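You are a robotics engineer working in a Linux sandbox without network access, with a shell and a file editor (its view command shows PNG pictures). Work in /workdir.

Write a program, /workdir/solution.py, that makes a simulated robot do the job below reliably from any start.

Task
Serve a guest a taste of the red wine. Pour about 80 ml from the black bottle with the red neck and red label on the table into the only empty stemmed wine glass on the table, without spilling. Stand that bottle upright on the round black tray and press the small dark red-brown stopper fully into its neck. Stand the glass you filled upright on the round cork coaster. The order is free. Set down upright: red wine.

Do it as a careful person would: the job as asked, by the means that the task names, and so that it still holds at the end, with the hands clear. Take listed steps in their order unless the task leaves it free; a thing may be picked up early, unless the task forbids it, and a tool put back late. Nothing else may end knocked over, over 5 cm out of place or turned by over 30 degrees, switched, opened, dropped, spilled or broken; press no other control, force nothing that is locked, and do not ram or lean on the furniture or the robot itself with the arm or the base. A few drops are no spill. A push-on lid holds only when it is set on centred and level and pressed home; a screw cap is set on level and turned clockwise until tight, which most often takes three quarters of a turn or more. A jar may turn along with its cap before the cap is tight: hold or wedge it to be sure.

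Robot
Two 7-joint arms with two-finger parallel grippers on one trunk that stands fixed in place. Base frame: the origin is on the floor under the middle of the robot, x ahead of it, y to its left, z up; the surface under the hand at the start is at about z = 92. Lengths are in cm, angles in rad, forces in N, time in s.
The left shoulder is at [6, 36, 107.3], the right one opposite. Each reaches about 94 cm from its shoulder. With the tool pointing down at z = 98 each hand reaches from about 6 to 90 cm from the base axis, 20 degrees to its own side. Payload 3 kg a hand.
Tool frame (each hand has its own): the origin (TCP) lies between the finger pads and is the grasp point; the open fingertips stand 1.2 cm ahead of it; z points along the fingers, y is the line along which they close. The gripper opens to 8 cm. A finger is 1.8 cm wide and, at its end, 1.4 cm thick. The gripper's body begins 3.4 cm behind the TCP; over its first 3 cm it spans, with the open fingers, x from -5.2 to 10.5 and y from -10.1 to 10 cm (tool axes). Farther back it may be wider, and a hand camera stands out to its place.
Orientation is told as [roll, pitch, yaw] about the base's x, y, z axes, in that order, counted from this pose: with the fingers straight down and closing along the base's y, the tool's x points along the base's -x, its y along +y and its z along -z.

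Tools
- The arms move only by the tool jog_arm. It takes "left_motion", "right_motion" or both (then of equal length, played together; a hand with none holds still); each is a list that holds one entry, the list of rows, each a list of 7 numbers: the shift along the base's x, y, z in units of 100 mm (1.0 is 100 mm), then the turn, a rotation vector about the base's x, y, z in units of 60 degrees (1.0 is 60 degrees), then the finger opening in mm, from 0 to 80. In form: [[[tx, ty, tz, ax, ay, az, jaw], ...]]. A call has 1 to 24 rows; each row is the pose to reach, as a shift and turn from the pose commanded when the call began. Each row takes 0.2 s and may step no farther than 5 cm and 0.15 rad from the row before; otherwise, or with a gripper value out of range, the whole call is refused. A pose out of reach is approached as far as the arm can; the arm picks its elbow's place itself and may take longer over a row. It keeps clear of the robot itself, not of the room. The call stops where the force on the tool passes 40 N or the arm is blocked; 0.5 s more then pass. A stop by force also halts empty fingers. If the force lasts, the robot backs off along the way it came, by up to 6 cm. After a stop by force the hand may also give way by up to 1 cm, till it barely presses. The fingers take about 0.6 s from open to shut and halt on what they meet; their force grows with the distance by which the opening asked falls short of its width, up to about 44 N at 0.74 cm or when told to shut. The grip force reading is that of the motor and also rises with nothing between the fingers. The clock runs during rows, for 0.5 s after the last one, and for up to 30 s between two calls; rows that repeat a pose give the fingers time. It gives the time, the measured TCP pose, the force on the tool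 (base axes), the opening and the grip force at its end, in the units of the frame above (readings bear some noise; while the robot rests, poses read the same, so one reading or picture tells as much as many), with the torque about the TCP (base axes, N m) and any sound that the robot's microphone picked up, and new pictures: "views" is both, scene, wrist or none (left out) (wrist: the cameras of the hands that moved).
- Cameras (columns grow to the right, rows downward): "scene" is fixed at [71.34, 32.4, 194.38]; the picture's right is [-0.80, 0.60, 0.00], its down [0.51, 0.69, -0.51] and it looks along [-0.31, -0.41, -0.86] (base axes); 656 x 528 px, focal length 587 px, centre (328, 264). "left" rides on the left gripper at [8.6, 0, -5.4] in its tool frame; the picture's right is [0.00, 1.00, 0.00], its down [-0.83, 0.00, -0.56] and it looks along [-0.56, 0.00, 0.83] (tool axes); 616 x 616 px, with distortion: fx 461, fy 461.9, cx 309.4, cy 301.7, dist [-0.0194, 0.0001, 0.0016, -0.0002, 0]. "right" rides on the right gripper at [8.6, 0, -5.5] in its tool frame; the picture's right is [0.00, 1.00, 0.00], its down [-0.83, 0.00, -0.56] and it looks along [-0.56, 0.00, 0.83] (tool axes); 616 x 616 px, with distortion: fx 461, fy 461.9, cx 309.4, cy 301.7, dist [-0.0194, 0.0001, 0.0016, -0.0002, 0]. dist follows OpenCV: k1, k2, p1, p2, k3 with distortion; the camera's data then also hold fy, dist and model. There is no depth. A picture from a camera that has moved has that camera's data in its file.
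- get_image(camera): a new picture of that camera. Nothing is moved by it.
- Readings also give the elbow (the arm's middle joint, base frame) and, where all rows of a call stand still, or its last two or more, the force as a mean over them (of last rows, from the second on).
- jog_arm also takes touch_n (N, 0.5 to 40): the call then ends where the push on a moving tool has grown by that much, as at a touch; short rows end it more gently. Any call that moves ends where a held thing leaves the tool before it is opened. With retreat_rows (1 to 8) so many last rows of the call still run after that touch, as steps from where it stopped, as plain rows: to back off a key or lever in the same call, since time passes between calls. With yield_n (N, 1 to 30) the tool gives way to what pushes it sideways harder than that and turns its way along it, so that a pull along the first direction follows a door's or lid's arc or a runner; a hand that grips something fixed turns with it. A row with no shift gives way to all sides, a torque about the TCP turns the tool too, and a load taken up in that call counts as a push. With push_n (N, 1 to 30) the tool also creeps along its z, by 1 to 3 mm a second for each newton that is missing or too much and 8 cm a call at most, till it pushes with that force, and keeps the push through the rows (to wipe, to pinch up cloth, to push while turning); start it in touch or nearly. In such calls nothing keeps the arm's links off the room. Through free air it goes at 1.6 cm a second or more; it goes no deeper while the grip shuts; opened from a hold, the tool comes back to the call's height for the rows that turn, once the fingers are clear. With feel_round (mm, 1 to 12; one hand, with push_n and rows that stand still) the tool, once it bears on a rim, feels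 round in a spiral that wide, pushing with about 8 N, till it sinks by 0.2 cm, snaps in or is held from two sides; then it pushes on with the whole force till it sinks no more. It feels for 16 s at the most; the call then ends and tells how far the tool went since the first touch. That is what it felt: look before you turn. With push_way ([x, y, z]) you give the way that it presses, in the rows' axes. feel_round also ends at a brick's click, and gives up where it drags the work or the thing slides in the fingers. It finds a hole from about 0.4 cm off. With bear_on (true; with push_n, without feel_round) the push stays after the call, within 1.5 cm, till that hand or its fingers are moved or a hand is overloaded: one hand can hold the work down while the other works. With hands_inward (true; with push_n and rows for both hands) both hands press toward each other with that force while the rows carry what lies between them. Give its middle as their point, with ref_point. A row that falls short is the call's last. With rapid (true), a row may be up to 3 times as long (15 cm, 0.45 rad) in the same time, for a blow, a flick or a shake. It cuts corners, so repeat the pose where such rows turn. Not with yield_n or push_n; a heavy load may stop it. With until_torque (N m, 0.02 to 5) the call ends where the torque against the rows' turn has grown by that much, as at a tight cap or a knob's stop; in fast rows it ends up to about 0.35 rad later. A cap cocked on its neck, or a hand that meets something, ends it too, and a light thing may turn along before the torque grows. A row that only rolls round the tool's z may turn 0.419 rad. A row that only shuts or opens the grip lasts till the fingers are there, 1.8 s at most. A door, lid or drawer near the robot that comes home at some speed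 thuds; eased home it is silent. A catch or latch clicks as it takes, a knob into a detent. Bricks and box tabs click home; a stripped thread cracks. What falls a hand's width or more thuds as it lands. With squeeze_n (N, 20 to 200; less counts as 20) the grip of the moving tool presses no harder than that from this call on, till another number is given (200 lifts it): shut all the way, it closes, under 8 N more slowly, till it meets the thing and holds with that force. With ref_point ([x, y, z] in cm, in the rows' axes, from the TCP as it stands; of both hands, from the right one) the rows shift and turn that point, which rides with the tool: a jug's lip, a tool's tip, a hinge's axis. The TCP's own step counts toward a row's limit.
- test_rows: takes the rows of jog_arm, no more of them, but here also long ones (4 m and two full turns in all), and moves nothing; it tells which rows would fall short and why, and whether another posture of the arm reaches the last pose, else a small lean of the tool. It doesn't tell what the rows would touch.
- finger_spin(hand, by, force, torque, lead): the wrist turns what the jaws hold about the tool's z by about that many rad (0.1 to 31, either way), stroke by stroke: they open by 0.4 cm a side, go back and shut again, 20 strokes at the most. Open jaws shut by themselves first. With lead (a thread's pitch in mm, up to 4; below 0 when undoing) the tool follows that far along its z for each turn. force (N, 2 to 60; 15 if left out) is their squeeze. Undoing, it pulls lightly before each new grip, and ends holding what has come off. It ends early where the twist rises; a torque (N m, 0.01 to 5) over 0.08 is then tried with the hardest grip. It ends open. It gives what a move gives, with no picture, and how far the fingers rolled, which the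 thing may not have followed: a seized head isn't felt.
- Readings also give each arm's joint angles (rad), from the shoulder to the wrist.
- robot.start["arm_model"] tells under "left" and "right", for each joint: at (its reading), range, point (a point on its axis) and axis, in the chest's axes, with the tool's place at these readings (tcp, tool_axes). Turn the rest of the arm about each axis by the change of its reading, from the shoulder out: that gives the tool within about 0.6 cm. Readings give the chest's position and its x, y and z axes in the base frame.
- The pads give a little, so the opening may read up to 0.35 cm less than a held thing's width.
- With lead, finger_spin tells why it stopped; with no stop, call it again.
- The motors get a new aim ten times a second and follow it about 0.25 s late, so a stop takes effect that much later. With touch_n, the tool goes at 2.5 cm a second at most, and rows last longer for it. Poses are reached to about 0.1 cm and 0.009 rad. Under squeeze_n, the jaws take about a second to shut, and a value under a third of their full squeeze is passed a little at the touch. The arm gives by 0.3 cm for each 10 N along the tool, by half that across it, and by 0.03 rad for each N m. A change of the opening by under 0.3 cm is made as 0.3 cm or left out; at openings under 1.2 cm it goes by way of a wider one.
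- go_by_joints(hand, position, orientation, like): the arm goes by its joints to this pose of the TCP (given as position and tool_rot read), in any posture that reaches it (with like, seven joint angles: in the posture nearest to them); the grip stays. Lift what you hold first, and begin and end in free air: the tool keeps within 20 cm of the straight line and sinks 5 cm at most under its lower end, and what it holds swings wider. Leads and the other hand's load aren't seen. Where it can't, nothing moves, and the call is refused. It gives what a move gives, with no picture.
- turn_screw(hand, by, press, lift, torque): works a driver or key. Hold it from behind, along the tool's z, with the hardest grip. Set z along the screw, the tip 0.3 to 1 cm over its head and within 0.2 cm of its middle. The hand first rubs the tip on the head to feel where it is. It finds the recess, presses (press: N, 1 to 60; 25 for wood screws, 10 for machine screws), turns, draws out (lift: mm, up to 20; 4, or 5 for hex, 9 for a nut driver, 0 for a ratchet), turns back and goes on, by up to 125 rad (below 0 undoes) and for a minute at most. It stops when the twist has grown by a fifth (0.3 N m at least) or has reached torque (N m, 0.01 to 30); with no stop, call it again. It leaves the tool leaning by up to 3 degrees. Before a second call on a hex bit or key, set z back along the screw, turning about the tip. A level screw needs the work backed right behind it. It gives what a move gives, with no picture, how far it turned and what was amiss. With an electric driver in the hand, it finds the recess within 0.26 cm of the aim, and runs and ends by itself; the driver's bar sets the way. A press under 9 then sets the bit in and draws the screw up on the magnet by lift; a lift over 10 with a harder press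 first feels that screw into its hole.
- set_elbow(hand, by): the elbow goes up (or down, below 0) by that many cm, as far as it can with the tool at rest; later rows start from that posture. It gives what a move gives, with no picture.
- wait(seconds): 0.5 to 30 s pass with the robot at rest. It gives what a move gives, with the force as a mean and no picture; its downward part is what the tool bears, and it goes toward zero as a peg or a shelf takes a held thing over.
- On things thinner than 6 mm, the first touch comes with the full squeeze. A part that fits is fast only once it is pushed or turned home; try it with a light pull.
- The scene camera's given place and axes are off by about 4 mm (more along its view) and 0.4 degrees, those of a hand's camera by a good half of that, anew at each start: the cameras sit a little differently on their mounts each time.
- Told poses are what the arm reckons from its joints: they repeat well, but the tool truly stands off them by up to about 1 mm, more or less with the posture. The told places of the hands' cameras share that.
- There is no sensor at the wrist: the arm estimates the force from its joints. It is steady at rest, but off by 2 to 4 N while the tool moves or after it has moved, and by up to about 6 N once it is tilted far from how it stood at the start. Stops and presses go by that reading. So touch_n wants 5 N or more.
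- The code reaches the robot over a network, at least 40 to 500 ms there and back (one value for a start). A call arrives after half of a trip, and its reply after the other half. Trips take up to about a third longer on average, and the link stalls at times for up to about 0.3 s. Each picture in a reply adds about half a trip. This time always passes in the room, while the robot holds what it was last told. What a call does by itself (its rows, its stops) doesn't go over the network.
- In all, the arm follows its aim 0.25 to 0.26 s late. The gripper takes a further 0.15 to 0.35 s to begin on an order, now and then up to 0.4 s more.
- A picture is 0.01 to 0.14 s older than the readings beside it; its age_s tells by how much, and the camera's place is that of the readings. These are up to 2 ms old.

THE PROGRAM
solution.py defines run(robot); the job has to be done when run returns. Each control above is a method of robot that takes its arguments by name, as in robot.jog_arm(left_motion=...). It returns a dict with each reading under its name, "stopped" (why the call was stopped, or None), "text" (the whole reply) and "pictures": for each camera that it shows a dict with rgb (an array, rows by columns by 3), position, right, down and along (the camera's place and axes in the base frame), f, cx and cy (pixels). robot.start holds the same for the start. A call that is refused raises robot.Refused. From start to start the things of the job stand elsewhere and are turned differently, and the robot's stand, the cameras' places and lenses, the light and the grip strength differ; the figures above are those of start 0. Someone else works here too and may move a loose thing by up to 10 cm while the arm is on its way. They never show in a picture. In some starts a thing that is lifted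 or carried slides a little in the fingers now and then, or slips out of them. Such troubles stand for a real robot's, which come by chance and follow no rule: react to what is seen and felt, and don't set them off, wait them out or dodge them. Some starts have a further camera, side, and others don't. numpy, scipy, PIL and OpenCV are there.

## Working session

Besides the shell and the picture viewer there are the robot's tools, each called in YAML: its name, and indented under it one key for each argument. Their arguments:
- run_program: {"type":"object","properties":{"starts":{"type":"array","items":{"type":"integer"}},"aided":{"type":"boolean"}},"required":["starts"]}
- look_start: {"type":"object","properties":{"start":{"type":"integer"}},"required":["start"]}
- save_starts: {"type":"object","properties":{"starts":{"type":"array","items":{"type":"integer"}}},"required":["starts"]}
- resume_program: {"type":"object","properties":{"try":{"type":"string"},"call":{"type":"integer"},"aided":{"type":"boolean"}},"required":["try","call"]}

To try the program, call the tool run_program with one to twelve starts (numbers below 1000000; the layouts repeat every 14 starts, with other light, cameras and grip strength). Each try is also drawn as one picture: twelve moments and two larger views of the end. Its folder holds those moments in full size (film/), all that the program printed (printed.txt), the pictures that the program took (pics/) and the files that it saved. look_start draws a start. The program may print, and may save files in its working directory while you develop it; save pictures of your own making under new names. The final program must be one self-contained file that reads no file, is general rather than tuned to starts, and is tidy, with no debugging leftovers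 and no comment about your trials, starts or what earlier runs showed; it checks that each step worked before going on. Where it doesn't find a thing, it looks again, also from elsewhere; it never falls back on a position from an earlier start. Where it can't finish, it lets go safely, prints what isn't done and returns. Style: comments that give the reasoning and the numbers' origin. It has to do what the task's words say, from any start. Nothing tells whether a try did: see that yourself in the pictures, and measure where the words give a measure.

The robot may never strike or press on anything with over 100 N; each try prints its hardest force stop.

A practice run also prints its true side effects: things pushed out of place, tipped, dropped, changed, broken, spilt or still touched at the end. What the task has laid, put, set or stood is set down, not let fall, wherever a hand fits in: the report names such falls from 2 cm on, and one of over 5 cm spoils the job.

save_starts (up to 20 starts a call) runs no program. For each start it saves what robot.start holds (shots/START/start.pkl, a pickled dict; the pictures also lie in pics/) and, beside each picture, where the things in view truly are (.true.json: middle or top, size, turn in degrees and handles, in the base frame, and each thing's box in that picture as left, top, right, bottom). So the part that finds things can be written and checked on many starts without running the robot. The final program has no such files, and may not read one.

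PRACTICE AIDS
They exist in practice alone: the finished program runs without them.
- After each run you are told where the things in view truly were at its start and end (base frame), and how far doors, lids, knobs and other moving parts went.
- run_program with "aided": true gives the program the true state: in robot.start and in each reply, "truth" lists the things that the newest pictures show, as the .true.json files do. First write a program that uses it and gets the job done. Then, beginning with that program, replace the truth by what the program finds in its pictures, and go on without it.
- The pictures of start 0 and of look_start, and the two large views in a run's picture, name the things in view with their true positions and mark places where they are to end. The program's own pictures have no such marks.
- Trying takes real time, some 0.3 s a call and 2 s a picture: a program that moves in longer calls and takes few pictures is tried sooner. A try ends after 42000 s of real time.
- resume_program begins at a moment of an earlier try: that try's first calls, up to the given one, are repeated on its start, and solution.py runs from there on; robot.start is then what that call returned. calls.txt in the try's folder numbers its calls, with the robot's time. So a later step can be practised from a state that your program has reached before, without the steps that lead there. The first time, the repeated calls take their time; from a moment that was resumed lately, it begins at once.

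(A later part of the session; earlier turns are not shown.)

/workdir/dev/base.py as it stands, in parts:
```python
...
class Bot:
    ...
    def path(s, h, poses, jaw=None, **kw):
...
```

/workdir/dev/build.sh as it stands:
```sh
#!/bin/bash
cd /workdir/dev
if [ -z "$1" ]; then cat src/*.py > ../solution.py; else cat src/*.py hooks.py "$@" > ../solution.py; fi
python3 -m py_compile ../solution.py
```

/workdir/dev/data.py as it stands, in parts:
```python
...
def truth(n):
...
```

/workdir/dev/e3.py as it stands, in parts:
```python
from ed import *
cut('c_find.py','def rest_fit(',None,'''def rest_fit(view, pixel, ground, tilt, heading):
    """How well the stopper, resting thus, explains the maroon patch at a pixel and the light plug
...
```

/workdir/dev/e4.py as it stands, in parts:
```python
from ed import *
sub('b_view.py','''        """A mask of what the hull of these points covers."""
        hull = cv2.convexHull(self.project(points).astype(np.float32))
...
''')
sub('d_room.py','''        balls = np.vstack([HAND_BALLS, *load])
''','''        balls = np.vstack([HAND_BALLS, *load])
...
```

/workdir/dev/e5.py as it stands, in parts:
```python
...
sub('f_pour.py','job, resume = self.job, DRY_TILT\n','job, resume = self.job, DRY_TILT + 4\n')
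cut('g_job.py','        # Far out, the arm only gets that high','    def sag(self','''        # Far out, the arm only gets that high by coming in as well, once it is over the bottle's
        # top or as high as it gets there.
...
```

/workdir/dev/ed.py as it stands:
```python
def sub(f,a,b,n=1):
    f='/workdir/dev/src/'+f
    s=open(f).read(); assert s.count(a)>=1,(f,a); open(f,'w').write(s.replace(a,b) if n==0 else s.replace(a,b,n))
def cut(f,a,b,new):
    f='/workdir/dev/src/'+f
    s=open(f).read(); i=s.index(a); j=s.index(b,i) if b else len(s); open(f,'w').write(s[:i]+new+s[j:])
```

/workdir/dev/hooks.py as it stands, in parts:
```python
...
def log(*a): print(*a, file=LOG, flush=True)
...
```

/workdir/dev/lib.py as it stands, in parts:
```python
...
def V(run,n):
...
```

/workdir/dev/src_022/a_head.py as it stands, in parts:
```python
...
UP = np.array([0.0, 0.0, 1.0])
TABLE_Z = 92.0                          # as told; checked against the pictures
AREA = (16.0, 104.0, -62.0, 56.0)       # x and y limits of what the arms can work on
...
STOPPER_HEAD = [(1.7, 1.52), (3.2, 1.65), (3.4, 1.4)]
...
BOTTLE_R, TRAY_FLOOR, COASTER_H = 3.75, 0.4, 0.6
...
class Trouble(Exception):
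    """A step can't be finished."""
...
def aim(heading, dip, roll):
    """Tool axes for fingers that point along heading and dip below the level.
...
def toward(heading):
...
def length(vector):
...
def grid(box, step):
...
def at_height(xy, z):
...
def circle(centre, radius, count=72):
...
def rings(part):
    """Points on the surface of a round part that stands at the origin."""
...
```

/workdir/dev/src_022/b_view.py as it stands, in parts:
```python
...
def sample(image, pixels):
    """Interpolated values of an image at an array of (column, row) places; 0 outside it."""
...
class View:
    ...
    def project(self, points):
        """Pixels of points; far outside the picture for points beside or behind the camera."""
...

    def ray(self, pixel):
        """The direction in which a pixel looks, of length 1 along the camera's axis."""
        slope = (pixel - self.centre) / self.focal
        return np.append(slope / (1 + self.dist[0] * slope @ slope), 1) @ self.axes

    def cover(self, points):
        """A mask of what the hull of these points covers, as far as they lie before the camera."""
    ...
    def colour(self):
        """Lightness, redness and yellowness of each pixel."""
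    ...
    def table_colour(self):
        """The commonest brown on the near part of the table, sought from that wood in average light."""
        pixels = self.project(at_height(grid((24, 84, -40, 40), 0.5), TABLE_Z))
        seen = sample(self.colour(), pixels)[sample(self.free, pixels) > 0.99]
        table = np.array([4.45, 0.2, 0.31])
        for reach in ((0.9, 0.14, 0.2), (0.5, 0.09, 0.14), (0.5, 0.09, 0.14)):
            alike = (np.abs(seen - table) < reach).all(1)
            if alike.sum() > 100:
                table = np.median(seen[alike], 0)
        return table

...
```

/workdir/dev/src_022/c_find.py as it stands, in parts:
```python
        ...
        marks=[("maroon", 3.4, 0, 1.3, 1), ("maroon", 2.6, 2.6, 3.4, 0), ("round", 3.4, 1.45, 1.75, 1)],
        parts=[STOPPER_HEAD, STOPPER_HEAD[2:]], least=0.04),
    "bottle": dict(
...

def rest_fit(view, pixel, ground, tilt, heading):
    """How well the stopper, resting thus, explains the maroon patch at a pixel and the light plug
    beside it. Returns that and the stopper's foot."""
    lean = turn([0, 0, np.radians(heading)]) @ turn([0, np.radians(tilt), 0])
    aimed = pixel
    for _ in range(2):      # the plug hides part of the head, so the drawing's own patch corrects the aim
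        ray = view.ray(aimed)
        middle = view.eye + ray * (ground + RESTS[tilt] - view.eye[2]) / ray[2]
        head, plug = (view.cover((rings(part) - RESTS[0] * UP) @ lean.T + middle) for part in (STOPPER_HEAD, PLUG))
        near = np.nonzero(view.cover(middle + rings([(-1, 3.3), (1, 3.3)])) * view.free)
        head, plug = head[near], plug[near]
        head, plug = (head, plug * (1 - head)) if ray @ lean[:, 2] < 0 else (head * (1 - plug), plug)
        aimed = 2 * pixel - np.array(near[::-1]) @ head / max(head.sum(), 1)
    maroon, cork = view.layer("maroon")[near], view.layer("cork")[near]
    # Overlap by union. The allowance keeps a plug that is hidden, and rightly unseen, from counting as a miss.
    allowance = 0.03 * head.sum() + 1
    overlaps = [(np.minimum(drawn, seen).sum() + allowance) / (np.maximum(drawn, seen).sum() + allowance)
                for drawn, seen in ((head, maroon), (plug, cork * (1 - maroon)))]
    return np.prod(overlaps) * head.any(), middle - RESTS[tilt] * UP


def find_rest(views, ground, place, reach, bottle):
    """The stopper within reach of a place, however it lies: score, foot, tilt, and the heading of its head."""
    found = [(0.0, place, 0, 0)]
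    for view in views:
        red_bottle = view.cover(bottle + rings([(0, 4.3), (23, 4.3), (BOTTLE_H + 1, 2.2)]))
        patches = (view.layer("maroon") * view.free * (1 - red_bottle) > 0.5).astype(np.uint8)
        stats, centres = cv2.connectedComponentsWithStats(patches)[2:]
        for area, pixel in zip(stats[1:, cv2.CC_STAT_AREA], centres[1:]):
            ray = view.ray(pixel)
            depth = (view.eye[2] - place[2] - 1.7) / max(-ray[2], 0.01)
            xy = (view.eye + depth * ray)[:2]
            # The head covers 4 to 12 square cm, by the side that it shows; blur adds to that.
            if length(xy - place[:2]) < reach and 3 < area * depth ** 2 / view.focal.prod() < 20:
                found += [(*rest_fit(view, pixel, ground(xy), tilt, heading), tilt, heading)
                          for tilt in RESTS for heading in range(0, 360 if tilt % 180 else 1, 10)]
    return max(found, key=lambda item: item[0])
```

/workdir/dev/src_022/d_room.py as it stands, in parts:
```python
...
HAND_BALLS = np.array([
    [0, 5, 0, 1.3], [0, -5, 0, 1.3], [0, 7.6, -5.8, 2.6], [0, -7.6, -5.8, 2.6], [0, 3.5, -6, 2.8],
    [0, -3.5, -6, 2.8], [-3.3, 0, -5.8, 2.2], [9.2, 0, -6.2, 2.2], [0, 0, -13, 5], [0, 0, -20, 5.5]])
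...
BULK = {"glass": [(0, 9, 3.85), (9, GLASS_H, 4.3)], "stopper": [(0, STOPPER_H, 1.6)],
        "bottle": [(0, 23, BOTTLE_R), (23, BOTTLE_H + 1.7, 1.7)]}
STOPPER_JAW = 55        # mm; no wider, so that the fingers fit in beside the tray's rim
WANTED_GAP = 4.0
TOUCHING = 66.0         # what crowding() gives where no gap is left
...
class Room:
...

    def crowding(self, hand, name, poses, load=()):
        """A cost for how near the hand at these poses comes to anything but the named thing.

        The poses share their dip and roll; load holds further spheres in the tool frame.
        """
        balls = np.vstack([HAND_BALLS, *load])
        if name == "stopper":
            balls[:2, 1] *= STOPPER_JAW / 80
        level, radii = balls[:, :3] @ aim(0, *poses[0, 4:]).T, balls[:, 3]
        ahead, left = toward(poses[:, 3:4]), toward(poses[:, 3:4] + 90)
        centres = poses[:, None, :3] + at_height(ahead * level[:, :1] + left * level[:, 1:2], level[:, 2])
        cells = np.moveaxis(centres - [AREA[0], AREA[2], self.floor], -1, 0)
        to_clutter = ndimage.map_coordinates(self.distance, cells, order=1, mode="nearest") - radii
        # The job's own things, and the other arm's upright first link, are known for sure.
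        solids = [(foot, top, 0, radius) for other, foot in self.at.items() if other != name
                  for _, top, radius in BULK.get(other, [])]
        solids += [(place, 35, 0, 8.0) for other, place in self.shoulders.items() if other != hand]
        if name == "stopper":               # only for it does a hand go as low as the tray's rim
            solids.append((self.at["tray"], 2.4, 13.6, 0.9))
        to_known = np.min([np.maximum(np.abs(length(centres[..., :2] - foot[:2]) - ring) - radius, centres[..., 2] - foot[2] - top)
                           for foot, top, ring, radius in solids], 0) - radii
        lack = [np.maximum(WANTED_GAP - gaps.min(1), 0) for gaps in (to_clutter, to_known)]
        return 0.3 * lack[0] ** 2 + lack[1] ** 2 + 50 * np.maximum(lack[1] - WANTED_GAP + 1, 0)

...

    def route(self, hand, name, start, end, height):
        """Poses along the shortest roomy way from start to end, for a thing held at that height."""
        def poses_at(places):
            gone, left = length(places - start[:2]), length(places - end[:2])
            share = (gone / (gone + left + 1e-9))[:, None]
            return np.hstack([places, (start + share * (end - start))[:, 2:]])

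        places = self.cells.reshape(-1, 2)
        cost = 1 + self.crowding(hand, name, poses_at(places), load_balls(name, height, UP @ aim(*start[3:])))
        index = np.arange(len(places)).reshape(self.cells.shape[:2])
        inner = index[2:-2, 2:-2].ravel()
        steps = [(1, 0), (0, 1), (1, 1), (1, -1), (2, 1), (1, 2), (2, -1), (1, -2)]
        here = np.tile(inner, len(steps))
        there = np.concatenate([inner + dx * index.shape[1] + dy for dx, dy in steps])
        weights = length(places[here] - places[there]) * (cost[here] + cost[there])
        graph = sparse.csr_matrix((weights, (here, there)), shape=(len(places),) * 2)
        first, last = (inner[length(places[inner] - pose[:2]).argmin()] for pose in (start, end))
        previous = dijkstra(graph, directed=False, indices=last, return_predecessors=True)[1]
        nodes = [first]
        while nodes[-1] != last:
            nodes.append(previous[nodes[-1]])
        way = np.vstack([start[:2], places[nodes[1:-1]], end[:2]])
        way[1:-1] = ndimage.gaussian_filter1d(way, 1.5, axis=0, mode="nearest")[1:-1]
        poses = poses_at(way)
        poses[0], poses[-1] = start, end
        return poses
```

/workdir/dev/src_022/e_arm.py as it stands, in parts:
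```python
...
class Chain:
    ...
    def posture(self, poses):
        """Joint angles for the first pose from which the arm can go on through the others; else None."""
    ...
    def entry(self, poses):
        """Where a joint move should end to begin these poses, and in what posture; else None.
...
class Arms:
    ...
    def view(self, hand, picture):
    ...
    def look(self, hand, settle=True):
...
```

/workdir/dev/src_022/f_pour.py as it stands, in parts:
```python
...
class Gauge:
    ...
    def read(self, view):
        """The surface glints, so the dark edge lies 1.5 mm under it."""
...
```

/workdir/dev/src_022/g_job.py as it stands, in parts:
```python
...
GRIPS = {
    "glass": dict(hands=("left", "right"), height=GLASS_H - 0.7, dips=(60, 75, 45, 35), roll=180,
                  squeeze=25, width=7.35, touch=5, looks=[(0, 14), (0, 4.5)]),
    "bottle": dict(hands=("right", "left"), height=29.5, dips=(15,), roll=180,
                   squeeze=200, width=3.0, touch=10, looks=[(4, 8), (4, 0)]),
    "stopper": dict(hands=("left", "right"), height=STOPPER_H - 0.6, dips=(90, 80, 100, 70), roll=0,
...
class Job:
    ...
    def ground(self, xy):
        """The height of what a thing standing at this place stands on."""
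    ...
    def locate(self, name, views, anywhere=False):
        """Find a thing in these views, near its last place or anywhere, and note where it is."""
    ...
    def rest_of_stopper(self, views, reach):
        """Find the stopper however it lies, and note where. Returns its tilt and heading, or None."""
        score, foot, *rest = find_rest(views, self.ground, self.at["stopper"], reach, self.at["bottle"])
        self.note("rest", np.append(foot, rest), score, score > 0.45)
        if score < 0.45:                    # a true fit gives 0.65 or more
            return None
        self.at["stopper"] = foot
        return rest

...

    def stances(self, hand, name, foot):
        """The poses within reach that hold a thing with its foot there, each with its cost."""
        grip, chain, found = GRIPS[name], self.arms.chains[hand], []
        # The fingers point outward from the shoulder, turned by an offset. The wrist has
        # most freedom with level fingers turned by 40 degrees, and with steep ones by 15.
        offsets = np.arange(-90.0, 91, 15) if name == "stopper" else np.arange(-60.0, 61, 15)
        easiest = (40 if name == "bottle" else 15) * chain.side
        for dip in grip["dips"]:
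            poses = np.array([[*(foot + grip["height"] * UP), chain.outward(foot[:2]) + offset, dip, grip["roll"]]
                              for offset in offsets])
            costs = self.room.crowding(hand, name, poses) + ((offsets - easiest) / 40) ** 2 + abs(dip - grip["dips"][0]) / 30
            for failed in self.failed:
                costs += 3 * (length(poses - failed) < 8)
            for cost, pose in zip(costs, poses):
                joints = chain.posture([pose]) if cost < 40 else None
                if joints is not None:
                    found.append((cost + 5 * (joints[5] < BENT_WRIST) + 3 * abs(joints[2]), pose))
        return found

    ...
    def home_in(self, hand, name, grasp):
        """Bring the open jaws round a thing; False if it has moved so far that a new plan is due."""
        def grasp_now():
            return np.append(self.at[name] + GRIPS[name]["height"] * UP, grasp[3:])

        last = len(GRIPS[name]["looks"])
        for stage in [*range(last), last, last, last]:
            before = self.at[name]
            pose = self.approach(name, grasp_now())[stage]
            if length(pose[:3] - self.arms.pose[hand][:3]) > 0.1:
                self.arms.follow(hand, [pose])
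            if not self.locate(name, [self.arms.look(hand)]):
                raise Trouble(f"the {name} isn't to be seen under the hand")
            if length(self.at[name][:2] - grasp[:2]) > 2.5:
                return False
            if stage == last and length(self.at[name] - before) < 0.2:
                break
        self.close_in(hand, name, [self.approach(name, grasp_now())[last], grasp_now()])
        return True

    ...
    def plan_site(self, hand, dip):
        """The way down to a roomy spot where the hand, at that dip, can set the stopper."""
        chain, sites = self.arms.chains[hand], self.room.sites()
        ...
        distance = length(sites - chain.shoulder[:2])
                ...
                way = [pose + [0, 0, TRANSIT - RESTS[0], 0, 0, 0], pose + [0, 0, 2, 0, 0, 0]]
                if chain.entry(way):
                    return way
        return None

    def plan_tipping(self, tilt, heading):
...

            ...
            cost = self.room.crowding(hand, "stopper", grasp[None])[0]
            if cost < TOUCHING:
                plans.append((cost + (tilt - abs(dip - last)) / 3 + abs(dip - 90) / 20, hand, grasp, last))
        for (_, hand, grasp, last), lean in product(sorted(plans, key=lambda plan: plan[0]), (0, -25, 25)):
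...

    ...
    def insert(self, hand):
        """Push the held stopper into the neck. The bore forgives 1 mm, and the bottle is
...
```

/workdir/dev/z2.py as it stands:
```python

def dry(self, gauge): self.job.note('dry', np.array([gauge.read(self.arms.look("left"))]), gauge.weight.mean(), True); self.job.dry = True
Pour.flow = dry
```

```bash
cd /workdir/dev; python3 t25.py > /tmp/t25_before.txt 2>&1; cat > /tmp/e1.py <<'EOF'
import sys; sys.path.insert(0,'/workdir/dev')
from ed import *
sub('c_find.py','parts=[STOPPER_HEAD, STOPPER_HEAD[2:]], least=0.04)','parts=[STOPPER_HEAD, STOPPER_HEAD[2:]], least=0.08)')
sub('b_view.py','''    def ray(self, pixel):''','''    def shows(self, points):
        """Which of these points lie in the picture and not behind a finger."""
        return sample(self.free, self.project(points)) > 0.99

    def ray(self, pixel):''')
sub('b_view.py','''        pixels = self.project(at_height(grid((24, 84, -40, 40), 0.5), TABLE_Z))
        seen = sample(self.colour(), pixels)[sample(self.free, pixels) > 0.99]
''','''        spots = at_height(grid((24, 84, -40, 40), 0.5), TABLE_Z)
        seen = sample(self.colour(), self.project(spots))[self.shows(spots)]
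''')
sub('g_job.py','''            if not self.locate(name, [self.arms.look(hand)]):
                raise Trouble(f"the {name} isn't to be seen under the hand")
''','''            view = self.arms.look(hand)
            # From high up, a slanted hand's camera looks past what is straight below.
            if stage < last and view.shows(circle(before + GRIPS[name]["height"] * UP, 3.0)).mean() < 0.7:
                continue
            if not self.locate(name, [view]):
                raise Trouble(f"the {name} isn't to be seen under the hand")
''')
cut('d_room.py','''    def crowding(''','''    def route(''','''    def gaps(self, hand, name, centres, radii):
        """How far spheres keep from what is known for sure: the job's things but the named one,
        and the other arm's upright first link."""
        solids = [(foot, top, 0, radius) for other, foot in self.at.items() if other != name
                  for _, top, radius in BULK.get(other, [])]
        solids += [(place, 35, 0, 8.0) for other, place in self.shoulders.items() if other != hand]
        if name == "stopper":               # only for it does a hand go as low as the tray's rim
            solids.append((self.at["tray"], 2.4, 13.6, 0.9))
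        return np.min([np.maximum(np.abs(length(centres[..., :2] - foot[:2]) - ring) - radius,
                                  centres[..., 2] - foot[2] - top)
                       for foot, top, ring, radius in solids], 0) - radii

    def crowding(self, hand, name, poses, load=()):
        """A cost for how near the hand at these poses comes to anything but the named thing.

        The poses share their dip and roll; load holds further spheres in the tool frame.
        """
        balls = np.vstack([HAND_BALLS, *load])
        if name == "stopper":
            balls[:2, 1] *= STOPPER_JAW / 80
        level, radii = balls[:, :3] @ aim(0, *poses[0, 4:]).T, balls[:, 3]
        ahead, left = toward(poses[:, 3:4]), toward(poses[:, 3:4] + 90)
        centres = poses[:, None, :3] + at_height(ahead * level[:, :1] + left * level[:, 1:2], level[:, 2])
        cells = np.moveaxis(centres - [AREA[0], AREA[2], self.floor], -1, 0)
        to_clutter = ndimage.map_coordinates(self.distance, cells, order=1, mode="nearest") - radii
        lack = [np.maximum(WANTED_GAP - gaps.min(1), 0) for gaps in (to_clutter, self.gaps(hand, name, centres, radii))]
        return 0.3 * lack[0] ** 2 + lack[1] ** 2 + 50 * np.maximum(lack[1] - WANTED_GAP + 1, 0)

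    def sites(self):
        """Places of bare table on the robot's side of the tray, which an arm reaches without passing the bottle."""
        distance = length(self.cells - self.at["tray"][:2])
        clear = (self.bare & (distance > 21) & (distance < 36) & (self.cells[..., 0] < self.at["tray"][0] - 5)
                 & (length(self.cells - self.at["coaster"][:2]) > 11))
        return self.cells[::2, ::2][clear[::2, ::2]]

''')
sub('g_job.py','''    def stances(self, hand, name, foot):''','''    def posture(self, hand, name, pose):
        """Joint angles for a pose, unless it is out of reach or the forearm would meet the glass or bottle."""
        chain = self.arms.chains[hand]
        joints = chain.posture([pose])
        if joints is None or self.room.gaps(hand, name, *chain.balls(joints))[len(HAND_BALLS):].min() < 0.5:
            return None
        return joints

    def stances(self, hand, name, foot):''')
sub('g_job.py','''joints = chain.posture([pose]) if cost < 40 else None''','''joints = self.posture(hand, name, pose) if cost < 40 else None''')
sub('g_job.py','''                if chain.entry(way):
                    return way
        return None
''','''                if self.posture(hand, "stopper", pose) is not None and chain.entry(way):
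                    return way
        return None
''')
sub('g_job.py','''            if cost < TOUCHING:
                plans''','''            if cost < TOUCHING and self.posture(hand, "stopper", grasp) is not None:
                plans''')
sub('c_find.py','def rest_fit(view, pixel, ground, tilt, heading):','def rest_fit(view, pixel, ground, tilt, heading, telling):')
sub('c_find.py','''    beside it. Returns that and the stopper's foot."""''','''    beside it, which counts where the mask telling is set. Returns that and the stopper's foot."""''')
sub('c_find.py','''(plug, cork * (1 - maroon)))]''','''(plug * telling[near], cork * (1 - maroon) * telling[near]))]''')
sub('c_find.py','def find_rest(views, ground, place, reach, bottle):','def find_rest(views, ground, at, reach):')
sub('c_find.py','''    """The stopper within reach of a place, however it lies: score, foot, tilt, and the heading of its head."""
    found = [(0.0, place, 0, 0)]''','''    """The stopper within reach of its last place, however it lies: score, foot, tilt, and the heading of its head."""
    place = at["stopper"]
    found = [(0.0, place, 0, 0)]''')
sub('c_find.py','''        red_bottle = view.cover(bottle + rings''','''        telling = 1 - view.cover(at["coaster"] + rings([(0, 5.4), (COASTER_H, 5.4)]))       # it is of cork, too
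        red_bottle = view.cover(at["bottle"] + rings''')
sub('c_find.py','ground(xy), tilt, heading), tilt, heading)','ground(xy), tilt, heading, telling), tilt, heading)')
sub('g_job.py','find_rest(views, self.ground, self.at["stopper"], reach, self.at["bottle"])','find_rest(views, self.ground, self.at, reach)')
EOF
python3 /tmp/e1.py && python3 t25.py > /tmp/t25_after.txt 2>&1; cat /tmp/t25_before.txt; cat /tmp/t25_after.txt; python3 t51.py
```

```text
 0 | r d15 -30>-30 q3 0.0 q5-1.3 c 0.0 0.5s | l d60   0>  0 q3 0.0 q5-0.0 c 0.0 2.5s | l d90  15> 15 q3 0.0 q5 0.0 c 0.1 2.4s | l d60 -15> 15 q3-0.1 q5 0.1 c 0.0 2.0s | r d15 -30>-30 q3-0.0 q5-1.3 c 0.0 0.4s
 1 | l d35  30> 30 q3 0.1 q5-0.7 c 0.0 2.0s | r d15 -30>-30 q3-0.0 q5-1.3 c 0.0 0.5s | l d90  15> 15 q3 0.0 q5 0.0 c 0.2 2.5s | l d60 -15> 15 q3-0.1 q5 0.1 c 0.0 1.9s | r d15 -30>-30 q3-0.0 q5-1.3 c 0.0 0.5s
 2 | l d45  15> 30 q3 0.0 q5-0.3 c 0.5 2.0s | r d15 -30>-30 q3-0.0 q5-1.3 c 0.0 0.5s | l d100  15> 15 q3-0.0 q5 0.0 c 0.4 3.4s | l d60 -15> 15 q3-0.1 q5 0.1 c 0.0 1.8s | r d15 -30>-30 q3-0.0 q5-1.3 c 0.0 0.5s
 3 | l d45  15> 30 q3 0.0 q5-0.3 c 0.0 6.6s | r d15 -30>-30 q3 0.0 q5-1.3 c 2.0 0.5s | l d100  15> 15 q3-0.0 q5 0.0 c 0.4 3.6s | l d60 -15> 30 q3-0.1 q5 0.1 c 0.0 2.1s | r d15 -30>-30 q3-0.0 q5-1.3 c 0.0 0.5s
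 4 | r d60 -15>-15 q3-0.3 q5-0.1 c 0.0 12.0s | r d15 -45>-30 q3 0.1 q5-1.3 c 0.0 0.6s | l d90  30> 15 q3 0.0 q5 0.0 c 0.2 2.1s | l d60 -15> 15 q3-0.1 q5 0.1 c 0.0 2.2s | r d15 -30>-30 q3-0.0 q5-1.3 c 0.0 0.6s
 5 | l d60  15> 15 q3 0.0 q5-0.2 c 0.0 2.3s | r d15 -45>-30 q3-0.0 q5-1.2 c 3.8 0.5s | l d100  30> 15 q3-0.0 q5 0.1 c 1.3 3.6s | l d75 -15> 15 q3-0.0 q5 0.1 c 1.2 2.5s | r d15 -30>-30 q3-0.0 q5-1.3 c 0.0 0.6s
 6 | l d60  15> 15 q3 0.0 q5-0.2 c 0.0 2.2s | r d15 -30>-30 q3-0.0 q5-1.3 c 0.0 0.5s | l d90  15> 15 q3 0.0 q5 0.0 c 0.2 2.5s | l d60 -15> 15 q3-0.1 q5 0.1 c 0.0 1.9s | r d15 -30>-30 q3-0.0 q5-1.3 c 0.0 0.5s
 7 | l d45   0> 30 q3 0.3 q5-0.2 c 0.0 8.0s | r d15 -30>-30 q3-0.0 q5-1.2 c 0.6 0.6s | l d90  15> 15 q3 0.1 q5 0.0 c 0.0 2.7s | l d45 -30> 15 q3-1.1 q5-0.2 c 0.0 2.2s | r d15 -30>-30 q3-0.0 q5-1.3 c 0.0 0.6s
 8 | l d45  15> 30 q3 0.1 q5-0.3 c 0.0 7.5s | r d15 -30>-30 q3-0.0 q5-1.3 c 0.0 0.5s | l d90  15> 15 q3 0.0 q5 0.0 c 0.0 2.9s | l d75 -15> 30 q3-0.0 q5 0.1 c 0.5 2.1s | r d15 -30>-30 q3-0.0 q5-1.3 c 0.0 0.5s
 9 | l d45  15> 30 q3 0.0 q5-0.3 c 0.3 2.3s | r d15  30> 30 q3-0.1 q5 1.2 c 0.5 1.5s | l d100  15> 15 q3-0.0 q5 0.0 c 0.4 4.0s | l d75  60> 15 q3 0.0 q5-0.2 c 1.1 2.2s | r d15 -30>-30 q3 0.0 q5-1.3 c 0.0 0.5s
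10 | r d15 -30>-30 q3 0.0 q5-1.3 c 0.0 0.5s | l d60  15>  0 q3 0.0 q5-0.2 c 0.0 2.2s | l d90  15> 15 q3 0.0 q5 0.0 c 0.2 2.4s | l d60 -15> 15 q3-0.1 q5 0.1 c 0.0 1.8s | r d15 -30>-30 q3-0.0 q5-1.3 c 0.0 0.5s
11 | l d35  15> 30 q3 0.3 q5-0.5 c 0.0 7.7s | r d15 -30>-30 q3-0.0 q5-1.3 c 0.0 0.5s | l d90  15> 15 q3 0.0 q5 0.0 c 0.2 1.9s | l d45 -30> 15 q3-0.8 q5-0.2 c 0.0 2.1s | r d15 -30>-30 q3-0.0 q5-1.3 c 0.0 0.5s
12 | l d60  15> 15 q3 0.0 q5-0.2 c 0.0 2.0s | r d15 -30>-30 q3-0.1 q5-1.3 c 0.0 0.5s | l d100  30> 15 q3-0.0 q5 0.1 c 0.4 2.5s | l d60 -15>  0 q3-0.1 q5 0.1 c 0.0 1.9s | r d15 -30>-30 q3-0.0 q5-1.3 c 0.0 0.5s
13 | r d60 -15>-15 q3-0.2 q5-0.1 c 0.0 12.0s | r d15 -45>-30 q3 0.1 q5-1.3 c 0.3 0.5s | l d90  15> 15 q3 0.0 q5 0.0 c 0.2 2.5s | l d60 -15> 15 q3-0.1 q5 0.1 c 0.0 2.0s | r d15 -30>-30 q3-0.0 q5-1.3 c 0.0 0.5s
 0 | r d15 -30>-30 q3 0.0 q5-1.3 c 0.0 0.5s | l d60   0>  0 q3 0.0 q5-0.0 c 0.0 2.6s | l d90  15> 15 q3 0.0 q5 0.0 c 0.1 2.6s | l d60 -15> 15 q3-0.1 q5 0.1 c 0.0 2.1s | r d15 -30>-30 q3-0.0 q5-1.3 c 0.0 0.5s
 1 | l d35  30> 30 q3 0.1 q5-0.7 c 0.0 2.3s | r d15 -30>-30 q3-0.0 q5-1.3 c 0.0 0.5s | l d90  15> 15 q3 0.0 q5 0.0 c 0.2 2.4s | l d60 -15> 15 q3-0.1 q5 0.1 c 0.0 2.0s | r d15 -30>-30 q3-0.0 q5-1.3 c 0.0 0.5s
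 2 | l d45  15> 30 q3 0.0 q5-0.3 c 0.5 2.1s | r d15 -30>-30 q3-0.0 q5-1.3 c 0.0 0.5s | l d100  15> 15 q3-0.0 q5 0.0 c 0.4 3.4s | l d60 -15> 15 q3-0.1 q5 0.1 c 0.0 1.9s | r d15 -30>-30 q3-0.0 q5-1.3 c 0.0 0.6s
 3 | l d45  15> 30 q3 0.0 q5-0.3 c 0.0 6.9s | r d15 -30>-30 q3 0.0 q5-1.3 c 2.0 0.5s | l d100  15> 15 q3-0.0 q5 0.0 c 0.4 3.5s | l d60 -15> 30 q3-0.1 q5 0.1 c 0.0 2.0s | r d15 -30>-30 q3-0.0 q5-1.3 c 0.0 0.6s
 4 | r d60 -15>-15 q3-0.3 q5-0.1 c 0.0 12.5s | r d15 -45>-30 q3 0.1 q5-1.3 c 0.0 0.6s | l d90  30> 15 q3 0.0 q5 0.0 c 0.2 2.5s | l d60 -15> 15 q3-0.1 q5 0.1 c 0.0 2.0s | r d15 -30>-30 q3-0.0 q5-1.3 c 0.0 0.5s
 5 | l d60  15> 15 q3 0.0 q5-0.2 c 0.0 2.2s | r d15 -45>-30 q3-0.0 q5-1.2 c 3.8 0.5s | l d100  30> 15 q3-0.0 q5 0.1 c 1.3 3.6s | l d75 -15> 15 q3-0.0 q5 0.1 c 1.2 2.4s | r d15 -30>-30 q3-0.0 q5-1.3 c 0.0 0.5s
 6 | l d60  15> 15 q3 0.0 q5-0.2 c 0.0 2.2s | r d15 -30>-30 q3-0.0 q5-1.3 c 0.0 0.5s | l d90  15> 15 q3 0.0 q5 0.0 c 0.2 2.5s | l d60 -15> 15 q3-0.1 q5 0.1 c 0.0 2.0s | r d15 -30>-30 q3-0.0 q5-1.3 c 0.0 0.5s
 7 | l d45   0> 30 q3 0.3 q5-0.2 c 0.0 7.6s | r d15 -30>-30 q3-0.0 q5-1.2 c 0.6 0.6s | l d90  15> 15 q3 0.1 q5 0.0 c 0.0 2.6s | l d45 -30> 15 q3-1.1 q5-0.2 c 0.0 2.3s | r d15 -30>-30 q3-0.0 q5-1.3 c 0.0 0.6s
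 8 | l d45  15> 30 q3 0.1 q5-0.3 c 0.0 7.4s | r d15 -30>-30 q3-0.0 q5-1.3 c 0.0 0.5s | l d90  15> 15 q3 0.0 q5 0.0 c 0.0 2.7s | l d75 -15> 30 q3-0.0 q5 0.1 c 0.5 2.0s | r d15 -30>-30 q3-0.0 q5-1.3 c 0.0 0.5s
 9 | l d45  15> 30 q3 0.0 q5-0.3 c 0.3 2.1s | r d15  30> 30 q3-0.1 q5 1.2 c 0.5 1.5s | l d100  15> 15 q3-0.0 q5 0.0 c 0.4 4.0s | l d75  60> 15 q3 0.0 q5-0.2 c 1.1 2.3s | r d15 -30>-30 q3 0.0 q5-1.3 c 0.0 0.5s
10 | r d15 -30>-30 q3 0.0 q5-1.3 c 0.0 0.5s | l d60  15>  0 q3 0.0 q5-0.2 c 0.0 2.2s | l d90  15> 15 q3 0.0 q5 0.0 c 0.2 2.5s | l d60 -15> 15 q3-0.1 q5 0.1 c 0.0 1.9s | r d15 -30>-30 q3-0.0 q5-1.3 c 0.0 0.5s
11 | l d35  15> 30 q3 0.3 q5-0.5 c 0.0 8.0s | r d15 -30>-30 q3-0.0 q5-1.3 c 0.0 0.6s | l d90  15> 15 q3 0.0 q5 0.0 c 0.2 2.1s | l d45 -30> 15 q3-0.8 q5-0.2 c 0.0 2.3s | r d15 -30>-30 q3-0.0 q5-1.3 c 0.0 0.6s
12 | l d60  15> 15 q3 0.0 q5-0.2 c 0.0 2.2s | r d15 -30>-30 q3-0.1 q5-1.3 c 0.0 0.5s | l d100  30> 15 q3-0.0 q5 0.1 c 0.4 2.7s | l d60 -15>  0 q3-0.1 q5 0.1 c 0.0 2.0s | r d15 -30>-30 q3-0.0 q5-1.3 c 0.0 0.5s
13 | r d60 -15>-15 q3-0.2 q5-0.1 c 0.0 12.3s | r d15 -45>-30 q3 0.1 q5-1.3 c 0.3 0.5s | l d90  15> 15 q3 0.0 q5 0.0 c 0.2 2.5s | l d60 -15> 15 q3-0.1 q5 0.1 c 0.0 2.1s | r d15 -30>-30 q3-0.0 q5-1.3 c 0.0 0.5s
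14 158
  67 0 left [ 32.  12.  94.   0.  90. 180.] [ 28.  -2.  97. -15.  31. 180.] 1.1s
  90 90 left [ 32.  12.  94.  90.  90. 180.] [ 28.  -2.  97. -15.  31. 180.] 1.8s
  90 180 right [ 32.  12.  94. 180. 112. 180.] [ 28.   8.  97.  18.  31. 180.] 1.1s
  67 270 left [ 32.  12.  94. 270. 100. 180.] [ 28.  -2.  97. -15.  33. 180.] 1.2s
  180 0 right [ 32.  12.  94. 180. 112. 180.] [ 28.   8.  97.  18.  31. 180.] 1.1s
  67 0 left [ 34.  11.  94.   0.  90. 180.] [ 28.  -2.  97. -15.  31. 180.] 0.4s
  90 90 left [ 34.  11.  94. 360.  90. 180.] [ 26.  -4.  97. -18.  90. 180.] 0.5s
  90 180 right [ 34.  11.  94. 180. 112. 180.] [ 28.   8.  97.  18.  31. 180.] 0.5s
  67 270 left [ 34.  11.  94. 540.  90. 180.] [ 26.  -4.  97. -18.  90. 180.] 0.4s
  180 0 right [ 34.  11.  94. 180. 112. 180.] [ 28.   8.  97.  18.  31. 180.] 0.4s
  67 0 left [ 43.   2.  94. 180. 112. 180.] [ 24.  -8.  97. -23. 112. 180.] 0.2s
  90 90 left [ 43.   2.  94. 180. 112. 180.] [ 24.  -8.  97. -23. 112. 180.] 0.2s
  90 180 left [ 43.   2.  94. 180. 112. 180.] [ 30.  -4.  97. -14.  31. 180.] 0.2s
  67 270 left [ 43.   2.  94. 540. 112. 180.] [ 24.  -8.  97. -23. 112. 180.] 0.2s
  180 0 left [ 43.   2.  94. 180. 112. 180.] [ 30.  -4.  97. -14.  31. 180.] 0.2s
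21 241
  67 0 left [ 32.   7.  94.   0. 100. 180.] [ 34.   4.  97.  -4.  33. 180.] 1.1s
  90 90 left [ 32.   7.  94.  90. 112. 180.] [ 34.   4.  97.  -4.  31. 180.] 1.0s
  90 180 left [ 32.   7.  94. 180. 112. 180.] [ 34.   4.  97.  -4.  31. 180.] 0.9s
  67 270 left [ 32.   7.  94. 270. 100. 180.] [ 34.   4.  97.  -4.  33. 180.] 1.2s
  180 0 left [ 32.   7.  94.  90. 112. 180.] [ 34.   4.  97.  -4.  31. 180.] 0.9s
  67 0 left [ 44.   7.  94.   0. 100. 180.] [ 40.   8.  97.   6.  33. 180.] 0.6s
  90 90 left [ 44.   7.  94. 180.  90. 180.] [ 40.   8.  97.   6.  90. 180.] 0.4s
  90 180 left [ 44.   7.  94. 180. 112. 180.] [ 40.   8.  97.   6.  31. 180.] 0.6s
  67 270 left [ 44.   7.  94. 540.  90. 180.] [ 40.   8.  97.   6.  90. 180.] 0.5s
  180 0 left [ 44.   7.  94. 180. 112. 180.] [ 40.   8.  97.   6.  31. 180.] 0.7s
  67 0 left [ 55.   8.  94. 180. 112. 180.] [ 34.   4.  97. -34. 112. 180.] 0.2s
  90 90 left [ 55.   8.  94. 180. 112. 180.] [ 34.   4.  97. -34. 112. 180.] 0.3s
  90 180 left [ 55.   8.  94. 180. 112. 180.] [ 40.   8.  97.   6.  31. 180.] 0.5s
  67 270 left [ 55.   8.  94. 540. 112. 180.] [ 34.   4.  97. -34. 112. 180.] 0.2s
  180 0 left [ 55.   8.  94. 180. 112. 180.] [ 40.   8.  97.   6.  31. 180.] 0.4s
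23 156
  67 0 right [ 32.  22.  94.   0.  90. 180.] [ 28.  18.  97.  23.  31. 180.] 1.4s
  90 90 right [ 32.  22.  94. 270.  75. 180.] [ 38.  -4.  97.  -0. 112. 180.] 3.5s
  90 180 right [ 32.  22.  94. 180. 112. 180.] [ 28.  18.  97.  23.  31. 180.] 1.4s
  67 270 right [ 32.  22.  94. 270. 100. 180.] [ 28.  18.  97.  23.  33. 180.] 1.4s
  180 0 right [ 32.  22.  94. 180. 112. 180.] [ 28.  18.  97.  23.  31. 180.] 1.3s
  67 0 left [ 37.  22.  94.   0. 100. 180.] [ 42.   2.  97.   2.  33. 180.] 0.6s
  90 90 left [ 37.  22.  94. 180.  90. 180.] [ 38.  -4.  97.  -6.  90. 180.] 0.6s
  90 180 right [ 37.  22.  94. 180. 112. 180.] [ 34.  16.  97.  17.  31. 180.] 1.0s
  67 270 left [ 37.  22.  94. 540.  90. 180.] [ 38.  -4.  97.  -6.  90. 180.] 0.6s
  180 0 right [ 37.  22.  94. 180. 112. 180.] [ 34.  16.  97.  17.  31. 180.] 1.0s
  67 0 left [ 48.  20.  94. 180. 112. 180.] [ 48.  46.  97.  58. 112. 180.] 0.5s
  90 90 left [ 48.  20.  94. 180. 112. 180.] [ 48.  46.  97.  58. 112. 180.] 0.5s
  90 180 left [ 48.  20.  94. 180. 112. 180.] [ 42.   2.  97.   2.  31. 180.] 0.3s
  67 270 left [ 48.  20.  94. 540. 112. 180.] [ 48.  46.  97.  58. 112. 180.] 0.5s
  180 0 left [ 48.  20.  94. 180. 112. 180.] [ 42.   2.  97.   2.  31. 180.] 0.2s
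26 197
  67 0 right [ 32.  17.  94.   0.  90. 180.] [ 28.  20.  97.  24.  31. 180.] 1.2s
  90 90 right [ 32.  17.  94. 180.  90. 180.] [ 24.  20.  97.  27.  90. 180.] 1.5s
  90 180 right [ 32.  17.  94. 180. 112. 180.] [ 28.  20.  97.  24.  31. 180.] 1.2s
  67 270 right [ 32.  17.  94. 540.  90. 180.] [ 24.  20.  97.  27.  90. 180.] 1.5s
  180 0 right [ 32.  17.  94. 180. 112. 180.] [ 28.  20.  97.  24.  31. 180.] 1.2s
  67 0 left [ 33.  17.  94.   0. 100. 180.] [ 32.   2.  97.  -8.  33. 180.] 0.7s
  90 90 right [ 33.  17.  94. 180.  90. 180.] [ 24.  20.  97.  27.  90. 180.] 2.1s
  90 180 right [ 33.  17.  94. 180. 112. 180.] [ 30.  22.  97.  23.  31. 180.] 0.6s
  67 270 right [ 33.  17.  94. 540.  90. 180.] [ 24.  20.  97.  27.  90. 180.] 1.3s
  180 0 left [ 33.  17.  94.   0. 112. 180.] [ 32.   2.  97.  -8.  31. 180.] 0.6s
  67 0 left [ 44.  14.  94. 180. 112. 180.] [ 28.  -2.  97. -15. 112. 180.] 0.2s
  90 90 left [ 44.  14.  94. 180. 112. 180.] [ 28.  -2.  97. -15. 112. 180.] 0.3s
  90 180 left [ 44.  14.  94. 180. 112. 180.] [ 32.   2.  97.  -8.  31. 180.] 0.2s
  67 270 left [ 44.  14.  94. 540. 112. 180.] [ 28.  -2.  97. -15. 112. 180.] 0.3s
  180 0 left [ 44.  14.  94. 180. 112. 180.] [ 32.   2.  97.  -8.  31. 180.] 0.3s
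```

```bash
cd /workdir/dev; cat > t55.py <<'EOF'
from lib import *
import re,time,sys
for d in sorted(glob.glob('/workdir/runs/022_*')):
    seen=set()
    for l in open(d+'/log.txt'):
        m=re.match(r'\s+v(\d+) rest \[\s*([-\d.]+)\s+([-\d.]+)\s+([-\d.]+)',l)
        if not m or m[1] in seen: continue
        seen.add(m[1])
        old=float(l.split('score')[1].split()[0])
        if old>0.6: continue
        if len(seen)>16: break
        v=V(d.split('/')[-1],int(m[1])); p=np.array([float(m[k]) for k in (2,3,4)]); T=v.truth
        g=lambda xy: 92.4 if length(xy-T['tray'][:2])<12.6 else 92.
        at=dict(stopper=p,bottle=T['bottle'][:3],coaster=at_height(T['coaster'][:2],92.))
        t=time.process_time(); s,f,ti,h=find_rest([v],g,at,25)
        print(d[-7:],m[1],'%.2f'%s,f,ti,h,'| was',l.split('score')[1].strip(),'%.1fs'%(time.process_time()-t))
EOF
python3 t55.py
```

```text
_start0 030 0.39 [38.85  6.57 92.4 ] 67 150 | was 0.389 NOT FOUND true [32.  12.1 98.   0. ] 0.4s
_start0 057 0.36 [38.95  6.98 92.4 ] 0 0 | was 0.365 NOT FOUND true [39.4  6.3 91.5 46. ] 0.4s
_start0 064 0.36 [38.93  6.55 92.4 ] 67 150 | was 0.358 NOT FOUND true [39.4  6.3 91.5 46. ] 0.4s
_start0 071 0.39 [38.89  6.48 92.4 ] 67 150 | was 0.386 NOT FOUND true [39.4  6.3 91.5 46. ] 0.4s
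_start0 079 0.42 [38.95  6.53 92.4 ] 67 150 | was 0.424 NOT FOUND true [39.4  6.3 91.5 46. ] 0.4s
_start0 086 0.40 [38.98  6.57 92.4 ] 67 160 | was 0.398 NOT FOUND true [39.4  6.3 91.5 46. ] 0.4s
start11 037 0.58 [ 50.39 -14.05  92.  ] 67 200 | was 0.585  true [ 46.  -23.2  98.1   0. ] 0.4s
_start5 030 0.61 [29.94 12.84 92.  ] 180 0 | was 0.346 NOT FOUND true [32.  17.  98.1  0. ] 0.4s
_start5 036 0.54 [30.05 12.9  92.  ] 180 0 | was 0.306 NOT FOUND true [32.  17.  98.1  0. ] 0.4s
_start5 045 0.59 [30.02 12.89 92.  ] 180 0 | was 0.329 NOT FOUND true [ 30.3  13.   92.  180. ] 0.4s
_start5 055 0.57 [30.02 12.86 92.  ] 180 0 | was 0.319 NOT FOUND true [ 30.3  13.   92.  180. ] 0.4s
_start5 064 0.49 [29.98 12.8  92.  ] 180 0 | was 0.279 NOT FOUND true [ 30.3  13.   92.  180. ] 0.4s
_start5 074 0.52 [29.98 12.79 92.  ] 180 0 | was 0.274 NOT FOUND true [ 30.3  13.   92.  180. ] 0.4s
_start7 030 0.42 [35.06  7.49 92.  ] 67 140 | was 0.424 NOT FOUND true [32.1  7.  98.   1. ] 0.4s
_start7 039 0.55 [33.1   5.67 92.  ] 90 140 | was 0.549  true [35.8  7.  96.8 69. ] 0.4s
_start7 040 0.49 [33.2   5.73 92.  ] 90 150 | was 0.489  true [33.9  5.3 90.9 75. ] 0.5s
```

```bash
cd /workdir/dev; python3 - <<'EOF'
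import sys; sys.path.insert(0,'/workdir/dev')
from ed import *
sub('g_job.py','score > 0.45)','score > 0.33)')
sub('g_job.py','''if score < 0.45:                    # a true fit gives 0.65 or more''','''if score < 0.33:                    # a true fit gives 0.6 or more, and 0.4 if it leans on something''')
EOF
cat > t59.py <<'EOF'
import glob,pickle,re,numpy as np,data
np.set_printoptions(precision=1,suppress=True)
n=0
for d in sorted(glob.glob('/workdir/runs/0[12]*_start*')):
    try: L=open(d+'/log.txt').read()
    except: continue
    s=int(d.split('start')[1]); 
    try: T0=data.truth(s%14)
    except Exception as e: print(e); continue
    first={}
    for m in re.finditer(r'v(\d+) (tray|coaster|stopper|bottle|glass) \[\s*([-\d.]+)\s+([-\d.]+)\s+([-\d.]+)\s*\] score ([\d.]+) (NOT)?',L):
        if m[7]: continue
        first.setdefault(m[2],[]).append(np.array([float(m[3]),float(m[4])]))
    n+=1
    out=[]
    for k,v in first.items():
        lim=len(v) if k in('tray','coaster') else 3
        e=[np.linalg.norm(p-T0[k][:2]) for p in v[:lim]]
        if max(e)>1.5: out.append((k,np.round(e,1)))
    if out: print(d,out)
print(n)
EOF
python3 t59.py
```

```text
/workdir/runs/016_start13 [('tray', array([ 0.3,  0.3,  0.3,  0.2,  0.2,  6.2, 10.9, 15.4]))]
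/workdir/runs/020_start7 [('tray', array([0.2, 0.1, 0.2, 0.2, 0.2, 0.2, 0.2, 0.2, 0.2, 0.8, 1. , 1.7, 1.7]))]
89
```

```bash
cd /workdir/dev; cat > z5.py <<'EOF'

# falsify beliefs, as if things had been moved
_take = Job.take
def take(self, name, goal):
    rng = self.__dict__.setdefault('rng', np.random.default_rng(int(abs(self.at['tray'].sum()) * 1000)))
    done = self.__dict__.setdefault('fibs', [])
    key = name, self.served
    if key not in done and (not self.served or name != 'bottle'):
        done.append(key)
        victim = 'coaster' if key == ('glass', True) else name
        if len(done) == 1 and rng.random() < 0.4: victim = 'tray'
        for _ in range(100):
            p = self.at[victim] + at_height(10 * toward(rng.uniform(0, 360)), 0.0)
            ok = 27 < p[0] < max(80, self.at[victim][0]) and all(length((p - q)[:2]) > (19 if 'tray' in (k, victim) else 11) for k, q in self.at.items() if k != victim)
            if ok: break
        else: p = self.at[victim]
        log('FIB', victim, self.at[victim], '->', p)
        if victim != name: goal = goal + p - self.at[victim]
        self.at[victim] = p
    return _take(self, name, goal)
Job.take = take
EOF
./build.sh z2.py z5.py
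```

```text
(no output)
```

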